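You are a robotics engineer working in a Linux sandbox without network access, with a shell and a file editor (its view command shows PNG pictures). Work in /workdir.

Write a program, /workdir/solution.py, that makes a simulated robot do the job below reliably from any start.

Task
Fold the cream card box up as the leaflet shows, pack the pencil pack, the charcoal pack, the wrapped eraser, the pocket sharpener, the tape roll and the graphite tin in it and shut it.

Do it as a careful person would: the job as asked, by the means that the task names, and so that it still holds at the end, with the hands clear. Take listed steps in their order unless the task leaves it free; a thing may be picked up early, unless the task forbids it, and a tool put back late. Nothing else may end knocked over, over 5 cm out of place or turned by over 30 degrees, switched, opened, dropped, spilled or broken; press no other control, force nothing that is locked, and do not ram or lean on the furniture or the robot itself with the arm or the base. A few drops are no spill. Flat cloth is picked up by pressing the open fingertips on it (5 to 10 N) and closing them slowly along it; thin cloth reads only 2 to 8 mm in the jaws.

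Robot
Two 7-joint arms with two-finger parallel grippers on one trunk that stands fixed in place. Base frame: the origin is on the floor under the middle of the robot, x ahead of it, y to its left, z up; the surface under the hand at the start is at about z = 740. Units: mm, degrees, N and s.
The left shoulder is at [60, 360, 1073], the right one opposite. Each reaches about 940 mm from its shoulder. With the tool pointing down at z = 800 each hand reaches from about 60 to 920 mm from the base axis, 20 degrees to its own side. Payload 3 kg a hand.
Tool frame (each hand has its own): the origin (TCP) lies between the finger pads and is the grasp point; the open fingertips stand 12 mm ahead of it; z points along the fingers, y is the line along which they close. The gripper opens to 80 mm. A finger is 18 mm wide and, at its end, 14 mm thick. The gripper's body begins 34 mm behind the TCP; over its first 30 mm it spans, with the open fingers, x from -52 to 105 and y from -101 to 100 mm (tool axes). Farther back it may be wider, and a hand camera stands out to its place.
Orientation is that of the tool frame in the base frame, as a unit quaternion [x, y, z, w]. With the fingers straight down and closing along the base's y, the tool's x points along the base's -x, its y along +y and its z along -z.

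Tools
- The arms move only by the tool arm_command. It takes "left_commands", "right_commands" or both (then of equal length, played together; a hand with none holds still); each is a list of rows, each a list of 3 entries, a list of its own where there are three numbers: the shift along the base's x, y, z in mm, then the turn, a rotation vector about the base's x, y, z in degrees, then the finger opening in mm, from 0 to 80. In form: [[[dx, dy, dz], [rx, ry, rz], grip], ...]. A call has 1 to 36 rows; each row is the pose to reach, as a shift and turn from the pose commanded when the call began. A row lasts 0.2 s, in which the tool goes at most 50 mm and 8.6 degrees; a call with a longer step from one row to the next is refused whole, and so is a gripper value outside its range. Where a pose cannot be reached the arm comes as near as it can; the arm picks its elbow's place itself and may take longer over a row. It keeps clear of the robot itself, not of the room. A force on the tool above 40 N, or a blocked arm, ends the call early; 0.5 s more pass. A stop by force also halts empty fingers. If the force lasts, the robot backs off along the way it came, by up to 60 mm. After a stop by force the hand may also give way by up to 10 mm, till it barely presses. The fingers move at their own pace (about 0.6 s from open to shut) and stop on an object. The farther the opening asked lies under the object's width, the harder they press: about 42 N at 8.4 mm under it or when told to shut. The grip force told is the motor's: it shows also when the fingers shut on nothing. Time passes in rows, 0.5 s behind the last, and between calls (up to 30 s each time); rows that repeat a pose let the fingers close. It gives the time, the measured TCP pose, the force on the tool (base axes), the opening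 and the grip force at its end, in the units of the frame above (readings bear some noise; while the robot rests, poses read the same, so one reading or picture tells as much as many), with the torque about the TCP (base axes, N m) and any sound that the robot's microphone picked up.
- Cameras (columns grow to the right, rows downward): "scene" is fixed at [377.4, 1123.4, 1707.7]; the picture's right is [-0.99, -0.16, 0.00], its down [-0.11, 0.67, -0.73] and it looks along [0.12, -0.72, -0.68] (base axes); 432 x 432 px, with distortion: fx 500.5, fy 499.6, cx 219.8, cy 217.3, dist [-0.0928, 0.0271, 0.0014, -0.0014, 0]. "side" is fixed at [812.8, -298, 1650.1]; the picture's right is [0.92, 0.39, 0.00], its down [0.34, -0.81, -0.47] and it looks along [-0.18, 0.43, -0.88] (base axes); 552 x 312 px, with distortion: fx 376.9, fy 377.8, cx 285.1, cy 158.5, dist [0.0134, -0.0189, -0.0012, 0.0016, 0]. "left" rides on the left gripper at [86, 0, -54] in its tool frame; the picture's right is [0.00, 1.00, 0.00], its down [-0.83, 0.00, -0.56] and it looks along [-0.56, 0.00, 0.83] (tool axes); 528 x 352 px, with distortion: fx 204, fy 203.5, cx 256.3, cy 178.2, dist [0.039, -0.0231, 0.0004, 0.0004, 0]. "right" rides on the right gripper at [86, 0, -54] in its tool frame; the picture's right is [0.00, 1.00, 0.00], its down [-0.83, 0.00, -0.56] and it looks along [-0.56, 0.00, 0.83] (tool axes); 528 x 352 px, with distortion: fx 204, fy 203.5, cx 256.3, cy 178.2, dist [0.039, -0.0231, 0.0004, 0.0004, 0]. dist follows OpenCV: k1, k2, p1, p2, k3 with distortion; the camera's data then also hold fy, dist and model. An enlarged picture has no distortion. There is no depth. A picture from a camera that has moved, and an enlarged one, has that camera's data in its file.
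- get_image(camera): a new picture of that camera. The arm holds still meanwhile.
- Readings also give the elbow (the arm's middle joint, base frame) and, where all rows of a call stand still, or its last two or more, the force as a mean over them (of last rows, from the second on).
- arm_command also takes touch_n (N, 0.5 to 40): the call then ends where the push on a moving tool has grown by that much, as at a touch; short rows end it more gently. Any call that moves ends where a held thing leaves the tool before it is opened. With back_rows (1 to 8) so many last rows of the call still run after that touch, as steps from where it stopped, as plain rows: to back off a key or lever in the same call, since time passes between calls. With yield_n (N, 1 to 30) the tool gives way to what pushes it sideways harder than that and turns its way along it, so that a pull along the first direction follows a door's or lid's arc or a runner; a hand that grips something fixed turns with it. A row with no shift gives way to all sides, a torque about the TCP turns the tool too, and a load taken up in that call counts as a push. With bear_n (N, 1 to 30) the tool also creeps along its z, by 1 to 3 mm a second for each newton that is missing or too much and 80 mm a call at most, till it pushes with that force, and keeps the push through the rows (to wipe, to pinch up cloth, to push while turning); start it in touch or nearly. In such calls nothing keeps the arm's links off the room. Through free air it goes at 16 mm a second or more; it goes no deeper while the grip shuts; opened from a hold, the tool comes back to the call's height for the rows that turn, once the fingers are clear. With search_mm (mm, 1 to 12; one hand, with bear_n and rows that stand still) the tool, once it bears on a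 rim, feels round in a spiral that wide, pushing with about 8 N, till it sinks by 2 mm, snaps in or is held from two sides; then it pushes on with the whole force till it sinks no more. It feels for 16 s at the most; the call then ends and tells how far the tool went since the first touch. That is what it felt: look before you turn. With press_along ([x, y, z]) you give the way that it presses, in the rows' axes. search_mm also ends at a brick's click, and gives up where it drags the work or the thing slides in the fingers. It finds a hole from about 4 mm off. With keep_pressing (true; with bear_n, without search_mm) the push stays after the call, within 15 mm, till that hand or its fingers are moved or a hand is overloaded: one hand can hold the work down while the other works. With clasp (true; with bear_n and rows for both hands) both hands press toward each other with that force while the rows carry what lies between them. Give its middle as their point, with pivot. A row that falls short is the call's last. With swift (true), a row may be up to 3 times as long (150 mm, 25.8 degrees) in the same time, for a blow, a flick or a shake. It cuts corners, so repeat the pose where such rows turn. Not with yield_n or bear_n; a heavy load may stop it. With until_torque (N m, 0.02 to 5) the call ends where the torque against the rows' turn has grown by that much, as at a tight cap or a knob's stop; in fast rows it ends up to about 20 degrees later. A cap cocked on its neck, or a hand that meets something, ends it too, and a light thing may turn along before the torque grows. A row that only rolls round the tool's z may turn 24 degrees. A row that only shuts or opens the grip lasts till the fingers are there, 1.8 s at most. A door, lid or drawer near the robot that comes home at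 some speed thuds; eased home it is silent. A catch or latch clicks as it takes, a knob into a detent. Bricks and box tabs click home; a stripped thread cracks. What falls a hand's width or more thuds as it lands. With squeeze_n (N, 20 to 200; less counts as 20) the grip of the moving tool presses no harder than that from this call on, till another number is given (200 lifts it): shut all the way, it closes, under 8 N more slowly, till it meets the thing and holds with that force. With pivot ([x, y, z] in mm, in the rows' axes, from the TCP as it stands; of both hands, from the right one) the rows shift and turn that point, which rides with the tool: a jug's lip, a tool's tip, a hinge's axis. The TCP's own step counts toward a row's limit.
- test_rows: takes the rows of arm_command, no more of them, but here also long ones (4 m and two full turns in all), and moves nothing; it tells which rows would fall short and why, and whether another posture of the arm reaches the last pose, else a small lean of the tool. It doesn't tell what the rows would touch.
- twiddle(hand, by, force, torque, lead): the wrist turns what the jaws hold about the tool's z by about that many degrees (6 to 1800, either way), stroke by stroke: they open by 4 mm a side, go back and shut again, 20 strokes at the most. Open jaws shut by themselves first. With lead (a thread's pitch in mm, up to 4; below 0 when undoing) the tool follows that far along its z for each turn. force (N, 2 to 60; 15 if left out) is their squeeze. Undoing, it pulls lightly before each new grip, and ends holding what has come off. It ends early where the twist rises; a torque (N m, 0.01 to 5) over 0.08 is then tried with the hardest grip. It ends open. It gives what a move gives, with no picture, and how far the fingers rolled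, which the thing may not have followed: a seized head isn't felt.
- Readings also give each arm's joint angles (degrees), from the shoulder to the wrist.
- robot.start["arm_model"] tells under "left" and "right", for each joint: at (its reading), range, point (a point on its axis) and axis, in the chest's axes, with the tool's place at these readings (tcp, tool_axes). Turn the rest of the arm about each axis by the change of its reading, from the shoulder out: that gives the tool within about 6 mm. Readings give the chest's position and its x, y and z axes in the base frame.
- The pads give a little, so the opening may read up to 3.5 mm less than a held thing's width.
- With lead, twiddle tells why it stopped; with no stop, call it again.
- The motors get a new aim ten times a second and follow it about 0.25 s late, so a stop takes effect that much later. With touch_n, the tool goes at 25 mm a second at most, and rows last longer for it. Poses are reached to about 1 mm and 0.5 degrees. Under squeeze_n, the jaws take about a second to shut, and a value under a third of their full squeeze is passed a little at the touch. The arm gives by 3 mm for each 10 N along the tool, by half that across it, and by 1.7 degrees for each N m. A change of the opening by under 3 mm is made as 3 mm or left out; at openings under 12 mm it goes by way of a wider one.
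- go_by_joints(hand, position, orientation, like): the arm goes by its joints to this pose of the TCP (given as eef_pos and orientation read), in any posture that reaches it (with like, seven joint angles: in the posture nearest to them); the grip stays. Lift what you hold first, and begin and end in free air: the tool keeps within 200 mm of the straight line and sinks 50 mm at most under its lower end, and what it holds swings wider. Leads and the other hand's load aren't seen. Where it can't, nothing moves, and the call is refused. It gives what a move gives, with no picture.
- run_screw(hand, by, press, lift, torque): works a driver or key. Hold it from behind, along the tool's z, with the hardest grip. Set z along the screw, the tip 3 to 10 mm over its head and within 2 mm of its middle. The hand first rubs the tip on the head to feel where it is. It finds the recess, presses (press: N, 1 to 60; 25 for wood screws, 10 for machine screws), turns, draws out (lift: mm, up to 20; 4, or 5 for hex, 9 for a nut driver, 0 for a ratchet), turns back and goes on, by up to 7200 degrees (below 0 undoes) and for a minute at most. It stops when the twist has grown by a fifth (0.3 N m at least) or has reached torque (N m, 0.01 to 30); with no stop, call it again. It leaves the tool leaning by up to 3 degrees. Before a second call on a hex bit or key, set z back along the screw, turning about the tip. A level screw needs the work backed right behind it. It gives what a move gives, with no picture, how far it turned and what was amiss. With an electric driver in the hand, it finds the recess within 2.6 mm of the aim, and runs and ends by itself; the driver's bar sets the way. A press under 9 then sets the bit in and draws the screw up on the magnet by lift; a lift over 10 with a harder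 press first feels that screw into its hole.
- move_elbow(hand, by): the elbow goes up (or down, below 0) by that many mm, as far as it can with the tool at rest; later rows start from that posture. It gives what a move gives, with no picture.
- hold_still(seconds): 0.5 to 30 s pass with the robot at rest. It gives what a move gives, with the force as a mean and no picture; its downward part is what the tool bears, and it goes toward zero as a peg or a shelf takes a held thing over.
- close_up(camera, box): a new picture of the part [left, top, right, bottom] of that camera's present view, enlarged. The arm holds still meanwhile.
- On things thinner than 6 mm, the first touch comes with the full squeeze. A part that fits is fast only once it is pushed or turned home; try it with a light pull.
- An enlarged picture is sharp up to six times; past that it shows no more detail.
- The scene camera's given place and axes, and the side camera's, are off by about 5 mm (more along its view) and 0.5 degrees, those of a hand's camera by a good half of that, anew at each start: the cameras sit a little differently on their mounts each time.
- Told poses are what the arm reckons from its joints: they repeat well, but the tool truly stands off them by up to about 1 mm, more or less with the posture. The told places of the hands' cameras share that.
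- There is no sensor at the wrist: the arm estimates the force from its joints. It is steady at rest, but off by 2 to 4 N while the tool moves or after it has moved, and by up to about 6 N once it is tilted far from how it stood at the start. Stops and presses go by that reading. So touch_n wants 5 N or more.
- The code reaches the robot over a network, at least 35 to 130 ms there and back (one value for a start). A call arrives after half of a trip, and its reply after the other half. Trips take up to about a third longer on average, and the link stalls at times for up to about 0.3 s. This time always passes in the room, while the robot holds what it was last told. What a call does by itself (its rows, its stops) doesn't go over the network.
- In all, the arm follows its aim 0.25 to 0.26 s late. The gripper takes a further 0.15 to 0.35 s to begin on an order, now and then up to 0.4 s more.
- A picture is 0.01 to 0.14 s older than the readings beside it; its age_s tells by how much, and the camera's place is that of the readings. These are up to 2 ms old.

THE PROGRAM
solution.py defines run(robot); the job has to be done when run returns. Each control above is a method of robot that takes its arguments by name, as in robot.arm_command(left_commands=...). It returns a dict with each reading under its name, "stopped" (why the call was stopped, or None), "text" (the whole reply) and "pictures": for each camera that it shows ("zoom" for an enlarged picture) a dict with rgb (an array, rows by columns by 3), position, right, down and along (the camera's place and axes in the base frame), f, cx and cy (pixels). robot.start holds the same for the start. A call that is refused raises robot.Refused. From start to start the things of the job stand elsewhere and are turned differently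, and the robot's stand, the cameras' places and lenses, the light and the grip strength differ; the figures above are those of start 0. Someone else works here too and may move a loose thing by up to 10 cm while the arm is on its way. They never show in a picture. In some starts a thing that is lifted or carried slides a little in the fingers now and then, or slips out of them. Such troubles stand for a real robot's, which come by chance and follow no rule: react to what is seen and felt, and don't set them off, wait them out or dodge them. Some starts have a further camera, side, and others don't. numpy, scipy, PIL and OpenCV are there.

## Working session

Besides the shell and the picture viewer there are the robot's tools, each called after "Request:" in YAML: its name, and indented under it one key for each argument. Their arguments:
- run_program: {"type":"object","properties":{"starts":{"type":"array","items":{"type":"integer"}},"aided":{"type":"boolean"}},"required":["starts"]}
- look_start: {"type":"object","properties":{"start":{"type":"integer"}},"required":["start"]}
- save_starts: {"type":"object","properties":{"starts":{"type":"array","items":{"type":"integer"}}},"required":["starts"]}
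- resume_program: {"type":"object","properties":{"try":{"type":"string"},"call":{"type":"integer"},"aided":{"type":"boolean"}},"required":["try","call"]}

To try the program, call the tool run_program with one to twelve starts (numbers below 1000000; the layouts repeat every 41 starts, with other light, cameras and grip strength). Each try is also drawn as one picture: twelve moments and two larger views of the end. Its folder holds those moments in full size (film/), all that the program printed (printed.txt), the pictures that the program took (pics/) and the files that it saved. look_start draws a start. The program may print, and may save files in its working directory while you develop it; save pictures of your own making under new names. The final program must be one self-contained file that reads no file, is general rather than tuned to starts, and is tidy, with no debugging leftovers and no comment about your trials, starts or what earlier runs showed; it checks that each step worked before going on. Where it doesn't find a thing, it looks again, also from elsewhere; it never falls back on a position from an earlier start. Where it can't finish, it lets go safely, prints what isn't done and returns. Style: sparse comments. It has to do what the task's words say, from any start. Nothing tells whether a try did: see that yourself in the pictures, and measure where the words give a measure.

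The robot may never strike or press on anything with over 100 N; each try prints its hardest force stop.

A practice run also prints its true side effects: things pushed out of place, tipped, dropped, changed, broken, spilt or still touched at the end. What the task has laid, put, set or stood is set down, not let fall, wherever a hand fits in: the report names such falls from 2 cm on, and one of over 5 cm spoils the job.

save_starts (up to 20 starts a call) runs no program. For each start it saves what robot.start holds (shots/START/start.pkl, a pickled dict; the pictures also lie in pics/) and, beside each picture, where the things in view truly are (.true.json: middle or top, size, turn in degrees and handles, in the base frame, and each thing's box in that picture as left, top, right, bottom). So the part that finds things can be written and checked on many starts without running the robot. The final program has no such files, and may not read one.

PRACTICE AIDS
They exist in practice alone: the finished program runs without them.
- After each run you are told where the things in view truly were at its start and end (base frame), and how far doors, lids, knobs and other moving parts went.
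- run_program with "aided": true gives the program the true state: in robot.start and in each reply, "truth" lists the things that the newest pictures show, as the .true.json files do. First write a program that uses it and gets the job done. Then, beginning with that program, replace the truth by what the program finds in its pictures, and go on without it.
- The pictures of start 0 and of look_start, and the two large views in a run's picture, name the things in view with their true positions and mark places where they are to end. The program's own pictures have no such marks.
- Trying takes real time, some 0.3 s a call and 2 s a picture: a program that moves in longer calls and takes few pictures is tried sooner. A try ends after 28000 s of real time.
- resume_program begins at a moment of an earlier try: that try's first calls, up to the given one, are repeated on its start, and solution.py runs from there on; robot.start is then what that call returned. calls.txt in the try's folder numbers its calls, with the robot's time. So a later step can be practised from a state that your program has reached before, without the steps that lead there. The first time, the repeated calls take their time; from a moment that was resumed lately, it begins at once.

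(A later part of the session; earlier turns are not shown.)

```bash
cd /workdir && cat prog/g_steps.py
```

```text
# ---------------------------------------------------------------- the job

class Job(Cell):
    def fold(self, name):
        return self.box.folds.get(name, 0)

    def expect(self, folds):
        self.box = self.box.folded(folds)
        self.unsure.update(folds)

    def verify(self, limits):
        """Look at these folds and see that they lie within their (least, most)."""
        self.look(*limits)
        for name, (least, most) in limits.items():
            if not least <= self.fold(name) <= most:
                raise Trouble(f'the {name} stands at {self.fold(name):.0f} degrees')
        self.unsure.clear()

    def lift(self, hand, edge, rotation, preloads, top):
        """Bend a flat panel up with a finger's pad, pressing harder each time that the pad slips off."""
        def pad(radius, z):
            return edge.pad(radius, z, rotation)

        length = edge.length
        self.expect({edge.panel: 21})
        for preload in preloads:
            self.lower({hand: pad(length + 8, 12)})
            idle = self.force(hand)
            self.move({hand: [pad(length + 6, 2), pad(length + 3, -1)]}, speed=4, wait=2)
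            radius = length - preload / 3.2
            for _ in range(3):
                self.move({hand: pad(radius, -1)}, speed=2, wait=2)
                push = (self.force(hand) - idle) @ edge.outward
                if push > preload - 1.5:
                    break
                radius -= (preload - push) / 2.5
            st('pre')  #D
            self.move({hand: [pad((radius - k / 7) * cos(top * k / 10), (radius + 1) * sin(top * k / 10) - 1)
                              for k in range(1, 11)]}, speed=4, wait=8)
            st('lifted')  #D
            held = (self.force(hand) - idle) @ edge.outward > 5
            height = length * sin(top)
            self.move({hand: [pad(length * cos(top / 2) + 2, height * .75), pad(length + 8, height * .7),
                              pad(length + 10, height + 30)]}, speed=10)
            if held or self.glance(edge.panel)[1].folds[edge.panel] > 14:
                return
        raise Trouble('the pad slipped off the edge')

    def side_options(self, m):
        return [side_paths(m, worker, self.fold(SIDE[-m] + ' side') > 45) for worker in HANDS]

    def side_to_do(self):
        """The side to fold next: one that is begun, else the one with more room."""
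        return max((m for m in SIDE if self.fold(SIDE[m] + ' side') < SIDE_REST[0]),
                   key=lambda m: (self.fold(SIDE[m] + ' side') > 10, self.best_plan(self.side_options(m), self.box)[0]),
                   default=None)

    def fold_side(self, count):
        if sum(self.fold(name + ' side') >= SIDE_REST[0] for name in SIDE.values()) >= count:
            return
        for _ in range(3):
            options = self.side_options(-1) + self.side_options(1)
            if max(self.box.folds.values(), default=0) < 10 and self.best_plan(options, self.box)[0] < 6:
                self.shove(options)
        m = self.side_to_do()
        name = SIDE[m] + ' side'
        if count > 1:
            self.settle([self.side_options(m)], LID_AWAY)
        paths = self.stage(*self.side_options(m))
        holder, worker = sorted(paths, key=lambda hand: len(paths[hand]))
        (_, pad_rotation, _), _, over, *push = paths[worker]
        push, crease = push[:len(SIDE_PUSH)], push[len(SIDE_PUSH):]
        self.press(holder, paths[holder][0], 29, (7 * m, 0))
        if self.fold(name) < 14:
            self.lift(worker, side_edge(m), pad_rotation, (15, 17, 19), 46)
        self.move({worker: [over, shifted(push[0], 4 * m, 0, 28)]})
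        self.move({worker: push[0]}, speed=8, wait=1)
        self.move({worker: push}, speed=5, wait=1)
        st('over')  #D
        for pose in crease:
            self.move({worker: shifted(pose, *self.pose(worker)[0] - self.tip(worker))}, speed=3, wait=1)
            if norm(self.force(worker)) > 30:
                break
        self.expect({name: 90, SIDE[m] + ' front ear': -33, SIDE[m] + ' back ear': -33})
        self.move({worker: self.pose(worker)}, wait=20)
        st('held')  #D
        self.move({worker: push[:9:-1] + [shifted(push[9], 14 * m, 0, 40)]}, speed=8)
        self.rise()
        self.verify({name: SIDE_REST, SIDE[m] + ' front ear': (-70, 20), SIDE[m] + ' back ear': (-70, 20)})

    def wall_phases(self, ears):
        return [[ear_paths(*ear)] for ear in ears] + [[front_paths()]]

    def fold_ear(self, m, e):
        name = f'{SIDE[m]} {END[e]} ear'
        if EAR_REST[0] <= self.fold(name) <= EAR_REST[1]:
            return
        self.settle(self.wall_phases(EARS[EARS.index((m, e)):]), LID_LEFT)
        paths = self.stage(ear_paths(m, e))
        holder, worker = sorted(paths, key=lambda hand: len(paths[hand]))
        at = as_chosen(partial(ear_pose, m, e), ear_pose(m, e, -30, 40), paths[worker][0])
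        self.press(holder, paths[holder][0], 22)
        angle = max(self.fold(name), -35)
        self.move({worker: shifted(at(angle, 40), z=60)})
        self.move({worker: at(angle, 40)}, speed=14)
        self.pinch({worker: 0}, 0.5, 8)
        self.expect({name: 86})
        self.move({worker: [at(a, 0) for a in np.linspace(angle, 152, 24)[1:]]}, spin=8.5, wait=15)
        st('ear')  #D
        self.move({worker: [at(a, 0) for a in (135, 120, 105, 88)]}, spin=8.5, wait=1)
        self.grip({worker: 30})
        self.rise()
        self.verify({name: EAR_REST})

    def curl_front(self):
        """Raise the front wall with the back of a finger and roll the inner wall over it."""
        if self.fold('wall top') + self.fold('inner wall') > 70:
            up, over = front_track(FRONT_AGAIN), front_track(FRONT_ROLL[7:])
        else:
            up, over = front_track(FRONT_RAISE), front_track(FRONT_ROLL)
        if self.fold('front wall') < 16:
            self.lift('right', FRONT_EDGE, FRONT_EDGE.rotation, (12, 12, 13, 14), 60)
        self.move({'right': up[0]}, speed=25)
        self.lower({'right': up[1]}, wait=0)
        self.expect({'front wall': 52, 'wall top': 56, 'inner wall': 40})
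        self.move({'right': up[2:]}, speed=8)
        st('raised')  #D
        self.move({'right': over}, speed=5, wait=3)
        st('rolled')  #D

    def snap_front(self):
        """Pinch the inner wall against the front wall and work upward till its tabs get past the base."""
        for _ in range(4):
            for z in range(9, 22, 3):
                self.move({'right': front_track([(72.5, z, 0)])}, speed=3, wait=4, may_stop=True)
                st(f'z{z}')  #D
                if 6 < self.width('right') <= 11:
                    return self.expect({'front wall': 90, 'wall top': 80, 'inner wall': 100})
            self.move({'right': front_track([(53, 18, 28), FRONT_ROLL[-1]])}, speed=3, wait=3, may_stop=True)
        raise Trouble('the inner wall did not go home')

    def roll_front(self):
        self.settle(self.wall_phases([]), LID_LEFT)
        if self.fold('front wall') < 80:
            self.press('left', self.stage(front_paths())['left'][0], 28, (0, -6))
            self.curl_front()
            self.move({'left': shifted(self.pose('left'), z=4)}, speed=3)
            self.snap_front()
            self.move({'left': shifted(self.pose('left'), z=12)}, speed=4)
            self.move({'left': shifted(self.pose('left'), 0, 100, 100)})
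        else:
            self.lower({'right': self.stage({'right': either_way([front_grip(30)])})['right'][0]})
            self.pinch({'right': 0}, 6, 14)
        astride = self.tip('right'), self.pose('right')[1], 0
        self.move({'right': astride}, wait=6, squeeze_n=20)
        for depth in (3, 6, 9, 12, 15, 17, 19):
            if self.clicks > 1 or self.force('right')[2] > 31:
                break
            self.move({'right': shifted(astride, z=-depth)}, speed=2, wait=3)
            st(f'd{depth}')  #D
        self.move({'right': shifted(astride, z=-3)}, speed=3, wait=1)
        self.grip({'right': 30}, squeeze_n=200)
        self.rise()
        self.verify({'front wall': (80, 100)})
        if not self.clicks:
            raise Trouble('the tabs did not click')

    def find(self, good):
        """Look for a thing where it was last seen, then all over the table."""
        near = self.places[good][:2]
        for x, y, z in [(*near, 960), (*self.box.place[:2], 980), (520, -60, 1070), (480, -380, 1070), (700, -200, 1040)]:
            if self.spot(good, self.lookout('right', (np.clip(x + 20, 400, 700), np.clip(y, -400, 200), z), 180), near):
                return
        raise Trouble(f'the {good.name} was not found')

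    def inside(self, good):
        points = self.box.local(good.points(self.places[good]))
        return (abs(points[:, :2] - (0, 1.7)) < (92, 62)).all()

    def laid(self, good):
        """The place that a thing has at its spot in the box."""
        return vec(*self.box.world(good.spot + (0, 0, CARD)), self.box.place[2])

    def finger_room(self, good, pose):
        """How far the open fingers stay from the other things and from the box's walls."""
        across = np.outer((-1, 1), pose[2] / 2 + vec(0, 7, 14.3)).ravel()
        fingers = corners((-9, 0, 9), across, [0]) @ pose[1].T + pose[0]
        walls = abs((abs(fingers[:, :2] - (0, -39)) - (101, 34)).max(1)) if pose[0][1] < -5 else abs(abs(fingers[:, 0]) - 101)
        return min([walls.min() - 6] + [other.apart(there, self.box.world(fingers)).min() for other, there in self.places.items()
                                        if other is not good and there[2] + other.size[2] > self.places[good][2] + 3])

    def grasp(self, good):
        """The pose astride a thing that leaves the fingers most room."""
        place = self.places[good]
        yaws = self.surround.tray.place[2] + vec(90, 0, 45, 135) if good.round else [place[3] + good.grip]
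        return max((self.from_base(place[:3] + (0, 0, GRIP_DEPTH), tool(yaw), good.width + spare)
                    for spare in (17, 12, 7) for yaw in yaws), key=lambda pose: min(self.finger_room(good, pose), 3))

    def aim_at(self, good, planned):
        """The grasp of a thing as it lies now; None if it is no longer near the planned one."""
        if not self.spot(good, [self.view('right')], self.places[good][:2]):
            return self.find(good)
        pick, = min(either_way([self.grasp(good)]), key=lambda path: norm(path[0][1] - planned[1]).sum())
        if norm(pick[0][:2] - planned[0][:2]) < 25 and norm(rotvec(pick[1] @ planned[1].T)) < 25:
            return pick

    def take(self, good):
        """Pick a thing up and carry it over its spot. Returns the pose that lays it down, or None."""
        self.settle([[carry_paths(self.grasp(other), other)] for other in GOODS[GOODS.index(good):]], LID_LEFT)
        pick, *_, end = self.stage(carry_paths(self.grasp(good), good))['right']
        pick = self.aim_at(good, pick)
        if pick:
            self.move({'right': shifted(pick, z=28)}, speed=15, wait=1)
            pick = self.aim_at(good, pick)
        if not pick:
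            return None
        self.move({'right': [shifted(pick, z=28), pick]}, speed=5, wait=1, touch_n=7)
        if self.tip('right')[2] < pick[0][2] + 4:
            self.grip({'right': 0}, wait=6, squeeze_n=20)
            st('gripped')  #D
            self.loaded = self.width('right') > 12
        if self.loaded and self.move({'right': carry(pick, end)}, speed=20, wait=1, may_stop=True) and self.width('right') > 12:
            return end
        log('  not taken'); st()  #D
        self.let_go()

    def put(self, good, end):
        """Lower the thing till it rests; where it catches on something, try nearer the middle."""
        for inward in (0, 5, 10):
            pose = shifted(end, *-inward * np.sign(end[0]) * (1, 1, 0))
            self.move({'right': shifted(pose, z=self.pose('right')[0][2] - pose[0][2])}, speed=5)
            self.move({'right': [shifted(pose, z=z) for z in np.arange(4, -good.spot[2] - 4, -2)]}, speed=5, wait=1, touch_n=7)
            st('down')  #D
            if self.tip('right')[2] < end[0][2] + 10 or inward == 10 or self.width('right') < 12:
                break
            self.move({'right': shifted(self.pose('right'), z=8)}, speed=5)
        self.places[good], self.loaded = self.laid(good), False
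        self.grip({'right': min(80, self.width('right') + 8)}, squeeze_n=200)
        self.rise()
        self.look()
        if not self.spot(good, [self.view('right')], self.places[good][:2]):
            self.find(good)
        if norm(self.places[good][:2] - self.laid(good)[:2]) < 25:
            self.places[good] = self.laid(good)

    def pack(self, good):
        for attempt in range(7):
            astray = norm(self.places[good][:2] - self.laid(good)[:2]) > 12
            if self.inside(good) and (not astray or attempt > 3 or self.finger_room(good, self.grasp(good)) < 0):
                return
            end = self.take(good)
            if end:
                self.put(good, end)
        raise Trouble(f'the {good.name} is not in the box')

    def lid_phases(self):
        return [[lid_paths()], [flap_paths({'back wall': 39, **self.box.folds})]]

    def raise_lid(self):
        if self.fold('back wall') > 30:
            return
        self.settle(self.lid_phases(), LID_LEFT)
        paths = self.stage(lid_paths())
        grip = as_chosen(front_grip, front_grip(30), paths['right'][0])
        self.lower({hand: path[0] for hand, path in paths.items()})
        self.pinch({'right': 0}, 6, 14)
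        self.move({'right': grip(0, 9)}, spin=2, wait=2)
        self.move({'left': [scoop(7), scoop(12), scoop(20)]}, speed=8, wait=1)
        self.move({'right': grip(0)}, spin=2, wait=1)
        self.expect({'back wall': 39, 'lid': 1})
        self.move({'left': [scoop(a) for a in range(25, 98, 8)]}, speed=15, wait=15)
        st('lid up')  #D
        self.move({'left': [scoop(a) for a in range(89, 32, -8)] + [shifted(scoop(33), 0, 70, 10)]}, speed=20)
        self.grip({'right': 30})
        self.rise()
        self.verify({'back wall': (30, 60), 'lid': (-10, 20)})

    def crease_flap(self):
        if self.fold('flap') > 46:
            return
        self.settle(self.lid_phases()[1:], LID_LEFT)
        planned = flap_pose(self.box.folds, 60, 70)
        paths = self.stage(flap_paths(self.box.folds))
        folds, at = self.box.folds, as_chosen(flap_pose, planned, paths['left'][0])
        self.lower({'right': paths['right'][0], 'left': at(folds, 60, 70)}, speed=14)
        self.pinch({'right': 0}, 6, 14)
        self.move({'left': at(folds, 60)}, speed=15)
        self.pinch({'left': 0}, .5, 8)
        self.expect({'flap': 56})
        self.move({'left': [at(f, 0) for f in flap_crease(folds)]}, speed=15, spin=7, wait=15)
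        st('flap')  #D
        self.move({'left': [at({**folds, 'back wall': 24 + (folds['back wall'] - 24) * u, 'flap': 100 - 41 * u}, 0)
                            for u in np.linspace(0, 1, 8)[1:]]}, speed=15, spin=7, wait=1)
        self.grip({'left': 50, 'right': 30})
        self.move({'left': at(self.box.folds, 50, 80)}, speed=20)
        self.rise()
        self.verify({'back wall': (25, 60), 'flap': (46, 80)})

    def fork_phases(self, sides):
        return [[fork_paths({**self.box.folds, SIDE[-m] + ' wing': max(self.fold(SIDE[-m] + ' wing'), 78 + 18 * m)}, m)]
                for m in sides]

    def raise_wings(self):
        names = {hand: f'{hand} wing' for hand in HANDS}
        if all(self.fold(name) > 48 for name in names.values()):
            return
        self.settle([[wing_paths(self.box.folds)]] + self.fork_phases(SIDE), LID_AWAY)
        self.stage(wing_paths(self.box.folds))
        at = {hand: partial(wing_pose, self.box.folds, m) for m, hand in SIDE.items()}
        angles = {hand: max(12, self.fold(names[hand])) for hand in HANDS}

        def swing(hand, angle, wait=1):
            self.move({hand: [at[hand](a, 0) for a in np.linspace(angles[hand], angle, 2 + int(abs(angle - angles[hand]) / 8))]},
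                      spin=8.5, wait=wait)
            angles[hand] = angle

        self.move({hand: at[hand](20, 70, 90) for hand in HANDS}, speed=25)
        self.move({hand: [at[hand](angles[hand], 70, 80), at[hand](angles[hand], 70)] for hand in HANDS}, speed=15)
        self.pinch({hand: 0 for hand in HANDS}, .5, 8)
        for hand in ('right', 'left'):
            swing(OTHER[hand], min(angles[OTHER[hand]], 44))
            self.expect({names[hand]: 60})
            swing(hand, 108, wait=8)
            st('wing')  #D
        for hand in HANDS:
            swing(hand, 60)
        self.grip({hand: 46 for hand in HANDS})
        self.move({hand: [at[hand](60, 46, 70), at[hand](20, 70, 90)] for hand in HANDS}, speed=15)
        self.rise()
        self.verify({name: (48, WING_REST[1]) for name in names.values()})

    def flatten_wing(self, m):
        """Come at a half folded wing with open fingers and squeeze it toward the lid, which the other hand holds."""
        worker, holder, name = SIDE[m], SIDE[-m], SIDE[m] + ' wing'
        if self.fold(name) >= WING_REST[0]:
            return
        self.raise_wings()
        self.settle(self.fork_phases([m]), LID_AWAY)
        self.stage(fork_paths(self.box.folds, m))
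        at, (clear, hold) = partial(wing_pose, self.box.folds, m), fork_paths(self.box.folds, m)[holder][0]
        self.move({worker: at(20, 70, 90), holder: clear}, speed=20)
        self.move({holder: hold}, speed=12)
        self.pinch({holder: 0}, .5, 8)
        self.expect({name: 98})
        self.move({worker: [at(30, 46, 60), at(0, 46, 40, 4)]}, speed=15)
        self.move({worker: at(0, 46, -12, 4)}, speed=5, wait=1)
        st('d12')  #D
        self.move({worker: at(0, 26, -12, 11)}, speed=3, wait=3)
        self.move({worker: at(0, 26, -28, 11)}, speed=4, wait=1)
        st('d28')  #D
        self.grip({worker: 15})
        self.move({worker: at(0, 15, -28, 4)}, speed=3, wait=8)
        st('flat')  #D
        self.grip({worker: 30})
        self.move({worker: [at(0, 30, -15, 10), at(0, 30, 45, 10)]}, speed=8, wait=1)
        st('out')  #D
        self.grip({holder: 50})
        self.move({worker: at(20, 70, 90), holder: clear}, speed=15)
        self.rise()
        self.verify({name: WING_REST})

    def bend_lid(self):
        """Push the lid over once, so that its crease keeps enough of a bend for the fingers to span it."""
        for m in SIDE:
            self.flatten_wing(m)
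        if self.fold('lid') > 24 and self.fold('back wall') + self.fold('lid') > 72:
            return
        self.settle([[push_paths(self.box.folds)], [tuck_paths()]], LID_LEFT)
        push = self.stage(push_paths(self.box.folds))['left']
        self.lower({'left': push[0], 'right': STOPPER[0]}, speed=14)
        self.move({'left': push[1], 'right': STOPPER[1]}, speed=8, wait=1)
        self.expect({'back wall': 52, 'lid': 33})
        self.move({'left': push[2:-3]}, speed=10, wait=1)
        free = self.move({'left': push[-3:]}, speed=4, wait=8, touch_n=22)
        st('pushed')  #D
        self.move({'left': [shifted(push[-1], 0, y, z) for y, z in ((30, 20), (80, 40), (150, 50))]}, speed=12)
        self.move({'right': STOPPER[0]}, speed=12)
        self.rise()
        if not free:
            self.box = self.box.folded({f'{side} wing': 80 for side in HANDS})
            raise Trouble('the wings did not go in')
        self.verify({'back wall': (35, 80), 'lid': (24, 70)})

    def shut(self):
        if self.fold('back wall') < 80 or self.fold('lid') < 84:
            self.bend_lid()
        self.settle([[tuck_paths()]], LID_LEFT)
        paths = self.stage(tuck_paths())
        at = as_chosen(claw, claw(50), paths['left'][0])
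        self.lower({hand: path[0] for hand, path in paths.items()}, speed=14)
        self.move({'left': at(50, 135), 'right': STOPPER[1]}, speed=8, wait=1)
        self.expect({'back wall': 52, 'lid': 40})
        self.move({'left': at(50)}, speed=8, wait=1)
        st('c50')  #D
        self.move({'left': [at(a, -1) for a in (56, 62, 67)]}, speed=4, spin=3, wait=2)
        st('c67')  #D
        self.move({'right': [fingertip(-108, 46, 62), fingertip(-105, 90), fingertip(-90, 93)]}, speed=10)
        self.move({'right': [fingertip(*p) for p in ((-83, 92), (-74, 88), (-65, 85), (-56, 84))]}, speed=2.5, wait=2)
        st('tucked')  #D
        self.move({'left': [at(73, -1), at(79, -1)], 'right': [fingertip(-57, 75), fingertip(-57, 66)]},
                  speed=2.5, spin=1.5, wait=2)
        st('d79')  #D
        self.move({'right': fingertip(-90, 70)}, speed=5)
        self.move({'left': [at(85, -1), at(92, -1)]}, speed=3, spin=2, wait=4)
        st('c92')  #D
        self.expect({'back wall': 88, 'lid': 92, 'flap': 88})
        self.move({'left': [at(90, 10, 10), at(90, 90, 100)], 'right': [fingertip(-110, 75), fingertip(-150, 110)]},
                  speed=15, wait=10)
        self.verify({'back wall': (80, 96), 'lid': (86, 102)})

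    def steps(self):
        return [('find the box and the goods', self.survey),
                *[(f'fold side {count}', partial(self.fold_side, count)) for count in (1, 2)],
                *[(f'fold the {SIDE[m]} {END[e]} ear', partial(self.fold_ear, m, e)) for m, e in EARS],
                ('roll the front wall over', self.roll_front),
                *[(f'pack the {good.name}', partial(self.pack, good)) for good in GOODS],
                ('raise the lid', self.raise_lid), ('fold the flap', self.crease_flap), ('raise the wings', self.raise_wings),
                *[(f'fold the {SIDE[m]} wing in', partial(self.flatten_wing, m)) for m in SIDE],
                ('bend the lid', self.bend_lid), ('shut the lid', self.shut)]

    def persist(self, step, tries=4):
        for self.attempt in range(tries):
            try:
                if self.attempt and self.surround:
                    self.let_go()
                    self.look_over()
                return step()
            except Trouble as trouble:
                log('!! TROUBLE', trouble); st()  #D
                if self.attempt == tries - 1:
                    raise
```

```bash
cd /workdir && cat prog/e_paths.py prog/h_run.py
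```

```text
# ---------------------------------------------------------------- hand paths, in the box frame

SIDE_REST, EAR_REST, WING_REST = (86, 100), (76, 102), (84, 115)
GRIP_DEPTH = 6
EARS = [(-1, 1), (1, 1), (-1, -1), (1, -1)]

# Fingertip tracks that follow a panel's face as it folds: (distance from the middle, height[, opening]).
SIDE_PUSH = [(166, 4), (152.7, 4), (150.9, 8.4), (148.4, 12.8), (145.5, 17), (142.5, 20.8), (139, 24.1),
             (134.9, 26.3), (130.6, 28), (125.9, 29), (116.9, 29), (110.3, 29), (103.8, 29), (97.3, 32.5),
             (92.6, 30.4), (88.3, 27.6), (85.4, 25.2)]
SIDE_CREASE = [(83.7, 23.6), (81.2, 20.7), (79.3, 18.1), (78, 16), (77.4, 14.8), (77.4, 14.8)]
FRONT_RAISE = [(198, 110), (198, 18), (184.7, 28), (180.8, 37.1), (174.9, 45.7), (168.1, 53.6), (161.3, 60.8), (153.1, 67.2),
               (144.2, 72.8), (134.9, 77.4), (125.1, 81), (115, 83.7), (104.7, 85.3), (94.3, 85.8), (83.9, 85.3)]
FRONT_ROLL = [(78.9, 84.2), (73.2, 81.8), (67.7, 78.3), (62.9, 73.9), (58.8, 68.7), (50.7, 64.7), (42.8, 58.5), (35.9, 50),
              (35.3, 42.7), (35.9, 35.6, 46), (37.7, 29.3, 43), (41, 23, 40), (45, 17, 35), (48.5, 12, 31), (51, 9, 28)]
FRONT_AGAIN = [(144, 110), (144, 25), (92, 30), (91, 52), (79, 54), (59, 54), (43, 51)]
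LID_PUSH = [(224.1, 99.9), (201.6, 123.5), (177.3, 141.3), (145.2, 155.7), (113.3, 161.9), (96.1, 129.2),
            (82.6, 105.1), (72.6, 91.7), (62.2, 93.8), (50.1, 98.4), (40.3, 97.2), (33.7, 91), (28.3, 83.7), (25, 77.2)]


class Edge:
    """A flat panel's free edge, which the rubber pad of an open finger lifts by friction."""

    def __init__(self, panel, outward, length, yaw):
        self.panel, self.outward, self.length = panel, vec(*outward, 0), length
        self.hinge = PANELS[panel].pivot * (1, 1, 0)
        self.tilt = turn(np.cross((0, 0, 2.5), self.outward))
        self.rotation = self.tilt @ tool(yaw)

    def pad(self, radius, z, rotation=None):
        point = self.hinge + self.outward * radius + (0, 0, z) - self.tilt @ self.outward * 40
        return point, self.rotation if rotation is None else rotation, 80

    def path(self):
        return [self.pad(self.length + 8, 2), self.pad(self.length / 2, self.length)]


def side_edge(m):
    return Edge(SIDE[m] + ' side', (m, 0), 47, 270)


FRONT_EDGE = Edge('front wall', (0, -1), 98, 0)


def side_paths(m, worker, other_up):
    out = 90 - 90 * m
    push = [(vec(m * x, 0, z), tool(out, 20), 0) for x, z in [(175, 75)] + SIDE_PUSH + SIDE_CREASE]
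    holds = [[(vec(-55 * m, y, CARD), tool(180 - out, lean) @ rx(roll), 0 if roll else 60)]
             for lean in ((10, 15) if other_up else (10, 22)) for y, roll in ((0, 0), (0, 22), (0, -22))]
    return {worker: [a + b for a in either_way(side_edge(m).path()) for b in either_way(push)], OTHER[worker]: holds}


def shoves():
    """Ways to push the flat blank by an edge, in line with its middle: (shift, paths)."""
    for edge, yaw in (((-148.5, 50), 0), ((148.5, 50), 180), ((0, -178), 90), ((0, 305.5), 270)):
        ahead = rz(yaw)[:, 0]
        for distance in (50, 90, 130):
            path = [(vec(*edge, -1.2) + (d - 9) * ahead, tool(yaw), 80) for d in (-12, distance)]
            yield distance * ahead, either_way(path)


def side_grip(m):
    return vec(m * 101.5, 0, 27.8), tool(270), 44


def carried(grip, box, route):
    """The poses of a hand that takes the box through these places."""
    return [(box.local(there.world(grip[0])), box.axes.T @ there.axes @ grip[1], grip[2])
            for there in [box] + [box.at(place) for place in route]]


def ear_pose(m, e, angle, opening):
    return vec(m * (101.5 - 46 * sin(angle)), e * (73.2 + 46 * cos(angle)), 27.8), tool(e * (m * angle - 90)), opening


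def ear_paths(m, e):
    worker = 'left' if e > 0 else 'right'
    return {worker: either_way([ear_pose(m, e, a, 40) for a in (-30, 15, 60, 105, 155)]),
            OTHER[worker]: either_way([(vec(35 * m, -150 if e > 0 else 200, CARD), tool(180), 80)])}


def front_track(points):
    """Poses for a track of the inner finger's pad."""
    return [(vec(30, -y - opening / 2, z), tool(0), opening) for point in points for y, z, opening in [(*point, 50)[:3]]]


def front_paths():
    return {'right': [FRONT_EDGE.path() + front_track(FRONT_RAISE + FRONT_ROLL)],
            'left': [[(vec(-46, 85, 5.5), rx(3) @ tool(180, 5), 80)]]}


def carry(grasp, end):
    """Low over the table and the tray, higher near the box's walls."""
    path = [between(grasp, end, u) for u in np.linspace(0, 1, 11)]
    return [shifted(pose, z=GRIP_DEPTH - pose[0][2] + (58 if (abs(pose[0][:2]) < (200, 175)).all() else 35))
            for pose in path]


def carry_paths(grasp, good):
    """From over a thing to its spot in the box, the least turn first."""
    end = good.spot + (0, 0, CARD + GRIP_DEPTH), tool(good.grip), 0
    paths = [[shifted(a, z=28)] + carry(a, b) + [b] for a in [grasp] + flipped([grasp]) for b in [end] + flipped([end])]
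    return {'right': sorted(paths, key=lambda path: -np.trace(path[0][1].T @ path[-1][1]))}


def front_grip(opening, tilt=0):
    """Astride the rolled front wall; tilt rocks the box about its front edge."""
    edge = vec(0, -77.8, 0)
    return edge + rx(tilt) @ (0, 4.5, 25), rx(tilt) @ tool(0), opening


def scoop(angle):
    """Shut fingers under the flat lid, which with the back wall stands at this angle."""
    rotation = tool(270, -45)
    return vec(0, 76.5 + 229 * cos(angle), 229 * sin(angle)) + rotation @ (-9, 0, 15), rotation, 0


def lid_paths():
    return {'right': either_way([front_grip(30)]),
            'left': [[shifted(scoop(7), y=25)] + [scoop(a) for a in range(9, 98, 8)]]}


def flap_pose(folds, opening, distance=8):
    return on_panel(folds, 'flap', vec(0, 266.8 + distance, MID), rx(-90) @ tool(0), opening)


def flap_crease(folds):
    """The folds on the way round the flap's crease, with the lid lowered so that the wrist keeps in reach."""
    back, flap = folds['back wall'], folds.get('flap', 0)
    return [{**folds, 'back wall': back + (24 - back) * min(1, 2 * u), 'flap': flap + (100 - flap) * u}
            for u in np.linspace(0, 1, 17)[1:]]


def flap_paths(folds):
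    path = [flap_pose(folds, 60, 70), flap_pose(folds, 60)] + [flap_pose(f, 0) for f in flap_crease(folds)]
    return {'right': either_way([front_grip(30)]), 'left': either_way(path)}


def wing_pose(folds, m, angle, opening, radius=19, lift=0):
    name = SIDE[m] + ' wing'
    z, x = vec(-m * cos(15), -sin(15), 0), vec(m * sin(15), -cos(15), 0)
    return on_panel({**folds, name: angle}, name, vec(m * (96.8 + radius), 234, MID + lift),
                    np.c_[x, np.cross(z, x), z], opening)


def wing_paths(folds):
    """One wing after the other, while the other hand holds the lid."""
    angles = {-1: (12, 12, 12, 12, 12, 12, 45, 80, 108, 60), 1: (12, 45, 80, 108, 80, 44)}
    return {SIDE[m]: [[wing_pose(folds, m, 20, 70, 90)] + [wing_pose(folds, m, a, 0) for a in angles[m]]] for m in SIDE}


def fork_paths(folds, m):
    angle = min(folds[SIDE[-m] + ' wing'], 95)
    return {SIDE[m]: [[wing_pose(folds, m, 20, 70, 90), wing_pose(folds, m, 0, 46, 40, 4), wing_pose(folds, m, 0, 46, -28, 4)]],
            SIDE[-m]: [[wing_pose(folds, -m, angle, 50, 80), wing_pose(folds, -m, angle, 50)]]}


def fingertip(y, z, lean=50):
    """The upper corner of the open fingertips at (y, z), the hand in front of the box."""
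    rotation = tool(90, -lean)
    return vec(0, y, z) - rotation @ (9, 0, 0), rotation, 50


def claw(angle, y=0, z=0):
    """One finger behind the back wall, the other on the lid, which is shut by this angle."""
    lean = np.degrees(np.arccos((1.3 * cos(angle) - 6.9 * sin(angle) - 1.3) / 70)) - angle
    return vec(0, 77.8 + y - 35 * cos(lean), 41.5 + z + 35 * sin(lean)), rx(-lean) @ tool(0), 70


STOPPER = [fingertip(-93, 46, 62), fingertip(-78.3, 46, 62)]


def push_paths(folds):
    _, y, z = on_panel(folds, 'lid', vec(0, 258, -32), np.eye(3), 0)[0]
    track = [(y + 8, max(z, 50))] + [point for point in LID_PUSH if point[0] < max(y - 2, 100)]
    return {'left': [[(vec(0, y, z), tool(270, -65), 0) for y, z in track]], 'right': [STOPPER]}


def tuck_paths():
    return {'left': either_way([claw(50, 150), claw(50, 70), claw(50), claw(67), claw(67), claw(90)]),
            'right': [STOPPER + STOPPER[1:] + [fingertip(-90, 93), fingertip(-56, 84), fingertip(-57, 66)]]}




def run(robot):
    job = Job(robot)
    to_do = job.steps()
    try:
        while to_do:
            job.persist(to_do[0][1])
            to_do.pop(0)
        print('The box is folded, packed and shut.')
    except Trouble as trouble:
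        print(f'Stopped because {trouble}. Not done:', '; '.join(what for what, _ in to_do))
    finally:
        with suppress(Trouble):
            job.let_go()
```

```bash
cd /workdir && cat prog/f_job.py
```

```text
# ---------------------------------------------------------------- looking and getting about

PARKS = {'left': ((420, 540, 1040), 130), 'right': ((430, -330, 1050), 230)}


def places(yaws):
    """Places for the box at these turns, the handiest first."""
    spots = corners((440, 480, 520, 560, 600), (120, 160, 200, 240, 280, 320, 360), yaws)
    return sorted(spots, key=lambda p: norm(p - (520, 190, yaws[0])))


LID_LEFT, LID_AWAY = places((-15, 0, -28)), places((-90, -75, -105))


class Cell(Rig):
    """The robot with what it knows of the table."""

    def __init__(self, robot):
        super().__init__(robot)
        self.woods, self.places, self.surround = {}, {}, None
        self.unsure, self.loaded, self.attempt = set(), False, 0

    def from_base(self, point, rotation, opening=80):
        return self.box.local(point), self.box.axes.T @ rotation, opening

    def views(self, poses):
        self.move(poses, speed=45, wait=1)
        return [self.view(hand) for hand in poses]

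    def survey(self):
        """Find everything, and trim the hands' cameras on the flat blank."""
        views, shift = [], vec(*((0, 0), (70, -60), (-70, 60))[self.attempt % 3], 0)
        for lean in (0, -30):
            views += self.views({hand: self.from_base(shift + (560, y, 1070), tool(180, lean))
                                 for hand, y in zip(HANDS, (280, -170))})
        self.woods = {view.hand: wood_tint(view) for view in views[:2]}
        self.box = search_box(Box((550, 120, 0)), views, 264, np.arange(-180, 180, 5.))
        x, y, _ = self.box.world((0, 50, 0))
        for yaw, lean in ((35, -35), (-70, -10)):
            views += self.views({hand: self.from_base((min(x, 600), y + 170 * k, 940), tool(180 + k * yaw, lean))
                                 for hand, k in zip(HANDS, (1, -1))})
        self.box = refine(self.box, views, trims=self.trims)
        log('calibrated', belief(), support(self.box, views), truth())  #D
        if not borne_out(self.box, views):
            raise Trouble('the box was not found')
        views += self.views({'right': self.from_base(shift + (500, -260, 1000), tool(180))})
        self.places = {}
        for good in GOODS[2:] + GOODS[:2]:
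            near = np.median(list(self.places.values()) or [(520, -230)], 0)[:2]
            if not self.spot(good, views, near):
                raise Trouble(f'the {good.name} was not found')
        scene = View(self.robot.start['pictures']['scene'])
        self.surround = Surround(views, scene, self.woods, self.box, [self.places[good] for good in GOODS])
        log('surround', self.surround.tray.place, self.surround.half, self.surround.edge, DEV['T'].get('goods tray', {}).get('centre'))  #D

    def shift_box(self, box):
        """Take a new place for the box; what lies in it goes along."""
        for good, place in self.places.items():
            local = self.box.local(place[:3])
            if (abs(local[:2]) < (101, 76)).all():
                self.places[good] = vec(*box.world(local), place[3] + box.place[2] - self.box.place[2])
        self.box = box

    def glance(self, *names):
        """How far the box is from its supposed place, and the box with these folds as the hands see them."""
        views = [self.view(hand) for hand in HANDS if self.tip(hand)[2] > 50]
        box = fit(self.box, views, names)
        if not borne_out(box, views, .55):
            moved = fit(search_box(self.box, views, 120, np.arange(-40, 41, 5.)), views, names)
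            box = moved if merit(moved, views) > merit(box, views) + 10 else box
        log('  look', belief(box), np.array(support(box, views)), *[np.array(support(box, views, [n])) for n in names], '|', truth(box))  #D
        if not borne_out(box, views):
            raise Trouble('the box was lost from view')
        return norm(self.box.at(box.place).rim() - self.box.rim()).max(), box

    def look(self, *names):
        """Bring the box's place and these folds up to date. Returns how far the box has moved."""
        moved, box = self.glance(*names)
        self.shift_box(box)
        return moved

    def lookout(self, hand, point, yaw):
        """The pictures of both hands, with one at this point and the other parked."""
        self.go({hand: self.station(hand, point, yaw), OTHER[hand]: self.parked(OTHER[hand])})
        return [self.view(hand) for hand in HANDS]

    def look_over(self):
        """Find the box afresh from both sides, with the folds that were being worked on."""
        x, y, _ = self.box.place
        views = (self.lookout('left', (min(x, 600) - 40, max(y + 80, 20), 1050), 125)
                 + self.lookout('right', (min(x, 600) - 40, min(y - 80, 160), 1050), 235))
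        names = [name for name in NAMES if name in self.unsure]
        box = max((fit(box, views, names) for box in (self.box, search_box(self.box, views, 180, np.arange(-90, 91, 5.)))),
                  key=lambda b: merit(b, views))
        log('  over', belief(box), np.array(support(box, views)), '|', truth(box))  #D
        if not borne_out(box, views):
            raise Trouble('the box was not found')
        self.shift_box(box)

    def floor(self, good, point):
        """The height at which a thing would lie at this point."""
        x, y, _ = self.box.local(point)
        if abs(x) < 101 and -76 < y < 305:
            under = [other.size[2] for other, place in self.places.items()
                     if other is not good and good.spot[2] and other.apart(place, point) < 0]
            return TABLE + CARD + max(under, default=0)
        return TABLE + (5 if self.surround is None or self.surround.off_tray(point) < 0 else 0)

    def spot(self, good, views, near):
        """Note where the pictures show a thing; False if they don't."""
        found = [(match - norm(place[:2] - near) / 1500, place) for view in views
                 for match, place in find_good(good, view, self.woods[view.hand], lambda p: self.floor(good, p))
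                 if match > .6 and not any(other is not good and other.apart(there, place) < 0 and abs(place[2] - there[2]) < 5
                                           for other, there in self.places.items())]
        if found:
            self.places[good] = max(found, key=lambda f: f[0])[1]
            log('  spot', good.name, self.places[good], f'{max(f[0] for f in found):.2f}', true_good(good, self.places[good]))  #D
        return bool(found)

    def station(self, hand, point, yaw):
        pose = self.from_base(point, tool(yaw))
        joints = self.arms[hand].posture(*self.box.tcp(pose), 15)
        if joints is None:
            raise Trouble('a pose was out of reach')
        return pose, joints

    def parked(self, hand):
        return self.station(hand, *PARKS[hand])

    def rise(self, hands=HANDS):
        low = {hand: goal for hand in hands for goal in [above(self.box, self.pose(hand))]
               if goal[0][2] > self.pose(hand)[0][2] + 5}
        if low:
            self.move(low, speed=30)

    def go(self, goals):
        """Swing the hands to {hand: (pose, joints)}, in an order in which nothing meets."""
        def room(order):
            joints, least = {hand: self.joints(hand) for hand in HANDS}, 25
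            for hand, (_, goal) in order:
                other = self.arms[OTHER[hand]].balls(joints[OTHER[hand]], gripper=True)
                for u in np.linspace(.1, 1, 10):
                    balls = self.arms[hand].balls(joints[hand] + u * (goal - joints[hand]), gripper=True)
                    apart = np.minimum(self.surround.off_tall(balls[:, :3]), balls[:, 2] - top) - balls[:, 3]
                    least = min(least, gap(balls, other), apart.min())
                joints[hand] = goal
            return least - 2 * len(order)

        goals = {hand: goal for hand, goal in goals.items() if abs(goal[1] - self.joints(hand)).max() > 2}
        self.rise(goals)
        top, parks = self.box.top(), [(hand, self.parked(hand)) for hand in goals]
        order = max((aside + order for order in itertools.permutations(goals.items()) for count in range(3)
                     for aside in itertools.permutations(parks, count)), key=room)
        log('  go', [h for h, _ in order], f'{room(order) + 2 * len(order):.0f}')  #D
        for hand, (pose, joints) in order:
            self.swing(hand, pose, joints)

    def best_plan(self, options, box):
        """The best of several {hand: paths}; a hand without paths is parked."""
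        def idle(choices):
            for hand in set(HANDS) - set(choices):
                return self.arms[hand].balls(self.parked(hand)[1])
        return max((plan(self.arms, box, self.surround, choices, idle(choices)) for choices in options),
                   key=lambda p: p[0])

    def stage(self, *options):
        """Bring the hands over the start of their paths and see that the box is still there."""
        margin, ways = self.best_plan(options, self.box)
        log('  stage', f'{margin:.0f}', *[w.joints.round() for w in ways.values()])  #D
        if margin <= 0:
            raise Trouble('the arms have no room')
        self.go({hand: (ways[hand].start, ways[hand].joints) if hand in ways else self.parked(hand) for hand in HANDS})
        self.move({hand: way.start for hand, way in ways.items()}, wait=1)
        if self.look() > 20:
            raise Trouble('the box has been moved')
        return {hand: way.path for hand, way in ways.items()}

    def lower(self, poses, **options):
        """Go down to these poses, slowly near the table."""
        self.move({hand: shifted(pose, z=max(0, 55 - pose[0][2])) for hand, pose in poses.items()}, speed=25)
        return self.move(poses, **{'speed': 9, 'wait': 2, **options})

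    def press(self, hand, pose, force, bias=(0, 0)):
        """Hold the card down with the fingertips, pushing along it by bias."""
        pose = shifted(pose, z=TABLE + CARD - hand_points(self.box, pose)[:, 2].min())
        self.lower({hand: shifted(pose, z=10)})
        idle, aim = self.force(hand), shifted(pose, z=-force / 3.6)
        for _ in range(4):
            self.move({hand: aim}, speed=4, wait=2)
            error = self.force(hand) - idle + (*bias, -force)
            if abs(error).max() < 3 or self.tip(hand)[2] < -3:
                break
            aim = shifted(aim, *error / (4, 4, 2.5))
        st('press')  #D
        if abs(error[2]) > 8 or self.glance()[0] > 9:
            raise Trouble('the box was not held down in its place')

    def room_for(self, box):
        """How well clear of other things and of the table's edge the box would lie."""
        rim, base = box.rim(), box.world(corners((-101, 101), (-76, 76), [0]))
        return min(self.surround.clearance(rim), base[:, 0].min() - self.surround.edge + 15, rim[:, 0].min() - 200)

    def settle(self, phases, spots):
        """Slide the box to a spot with room for the next phase, and for as many later ones as can be.

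        Each further attempt at a step asks for more room.
        """
        def merit(place):
            box, margins = self.box.at(place), []
            least = self.room_for(box) - 5
            for options in phases:
                if least > 0:
                    least = min(least, self.best_plan(options, box)[0])
                margins.append(np.clip(least / (1 + self.attempt), 0, 5))
            return 10 * margins[0] + sum(margins), margins

        for _ in range(3):
            (best, margins), target = merit(self.box.place), None
            if margins[0] >= 3:
                return
            for place in spots:
                found, margins = merit(place)
                if found > best + 5 * (target is None):
                    best, target = found, place
                if margins[-1] == 5:
                    break
            log('  settle', f'{best:.1f}', target)  #D
            if target is None:
                return
            self.slide(target)

    def shove(self, options):
        """Push the flat blank to where the arms have more room for these options."""
        def goal(shift):
            return self.box.at((*self.box.world(shift)[:2], self.box.place[2]))

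        def merit(shove):
            box = goal(shove[0])
            least = min(self.room_for(box), box.world((0, 50, 0))[0] - self.surround.edge - 70, 8)
            for phase in (([{hand: shove[1]} for hand in HANDS], self.box), (options, box)):
                if least > 0:
                    margin = self.best_plan(*phase)[0]
                    least = min(least, margin if phase[1] is self.box else max(margin, .5))
            return least - norm(shove[0]) / 200 - norm(box.world((0, 50, 0))[:2] - (560, 150)) / 300

        shift, paths = max(shoves(), key=merit)
        log('  shove', shift, goal(shift).place, f'{merit((shift, paths)):.1f}')  #D
        (hand, (start, end)), = self.stage(*[{hand: paths} for hand in HANDS]).items()
        self.lower({hand: start})
        self.move({hand: end}, speed=8, wait=1)
        self.move({hand: shifted(end, *shift * -5 / norm(shift) + (0, 0, 25))}, speed=10)
        self.shift_box(goal(shift))
        self.look_over()

    def routes(self, target):
        """Rows of places from the box's present one to the target, the clearest first."""
        start, spin = self.box.place, wrap(target[2] - self.box.place[2])
        rated, now = [], min(self.room_for(self.box), 25)
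        for spin in (spin, spin - 360 * np.sign(spin)) if abs(spin) > 110 else (spin,):
            end = vec(*target[:2], start[2] + spin)
            for via in [(start + end) / 2, *corners((450, 520, 590), (120, 220, 320, 420), np.linspace(start[2], end[2], 3))]:
                route = [a + (b - a) * u for a, b in ((start, via), (via, end))
                         for count in [int(norm((b - a) * (1, 1, 4)) / 24) + 1] for u in np.arange(1, count + 1) / count]
                rated.append((min(now, *(self.room_for(self.box.at(p)) for p in route[::2])) - len(route) / 8, route))
        rated.sort(key=lambda r: -r[0])
        log('  routes', [(round(r[0]), len(r[1])) for r in rated[:3]], f'now {now:.0f}')  #D
        return [route for _, route in rated[:6]]

    def slide(self, target):
        """Take the box by a standing wall and slide it over the table."""
        if self.box.folds.get('front wall', 0) > 80:
            grips = [front_grip(30)]
        else:
            grips = [side_grip(m) for m in SIDE if self.box.folds.get(SIDE[m] + ' side', 0) > 75]
        best = -np.inf, None
        for route in self.routes(target):
            paths = [path for grip in grips for path in either_way(carried(grip, self.box, route))]
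            options = [{hand: paths} for hand in HANDS]
            best = max(best, (self.best_plan(options, self.box)[0], options), key=lambda b: b[0])
            if best[0] > 5:
                break
        (hand, path), = self.stage(*best[1]).items()
        self.lower({hand: path[0]}, speed=14)
        self.pinch({hand: 0}, 1, 14)
        self.move({hand: [opened(pose, 0) for pose in path]}, speed=22, spin=6, wait=1)
        self.shift_box(self.box.at(target))
        st('slid')  #D
        self.grip({hand: 30})
        self.rise()
        self.look()

    def pinch(self, openings, least, most, **options):
        self.grip(openings, wait=4, **options)
        if not all(least < self.width(hand) < most for hand in openings):
            raise Trouble('the fingers missed the card')

    def let_go(self):
        """Set down what is carried, open the fingers and draw the hands back along them."""
        if self.loaded and self.width('right') > 12:
            pose = self.pose('right')
            self.move({'right': shifted(pose, z=GRIP_DEPTH - 2 - pose[0][2])}, speed=4, wait=1, touch_n=7)
        self.loaded = False
        holding = [hand for hand in HANDS if self.width(hand) > self.pose(hand)[2] + 1]
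        if holding:
            self.grip({hand: min(80, max(30, self.width(hand) + 8)) for hand in holding}, squeeze_n=200)
        for hand in sorted(HANDS, key=lambda h: -self.tip(h)[2]):
            pose = self.pose(hand)
            if above(self.box, pose)[0][2] > pose[0][2] + 5:
                self.move({hand: shifted(pose, *pose[1] @ (0, 0, -70))}, speed=10, may_stop=True)
        self.rise()
```

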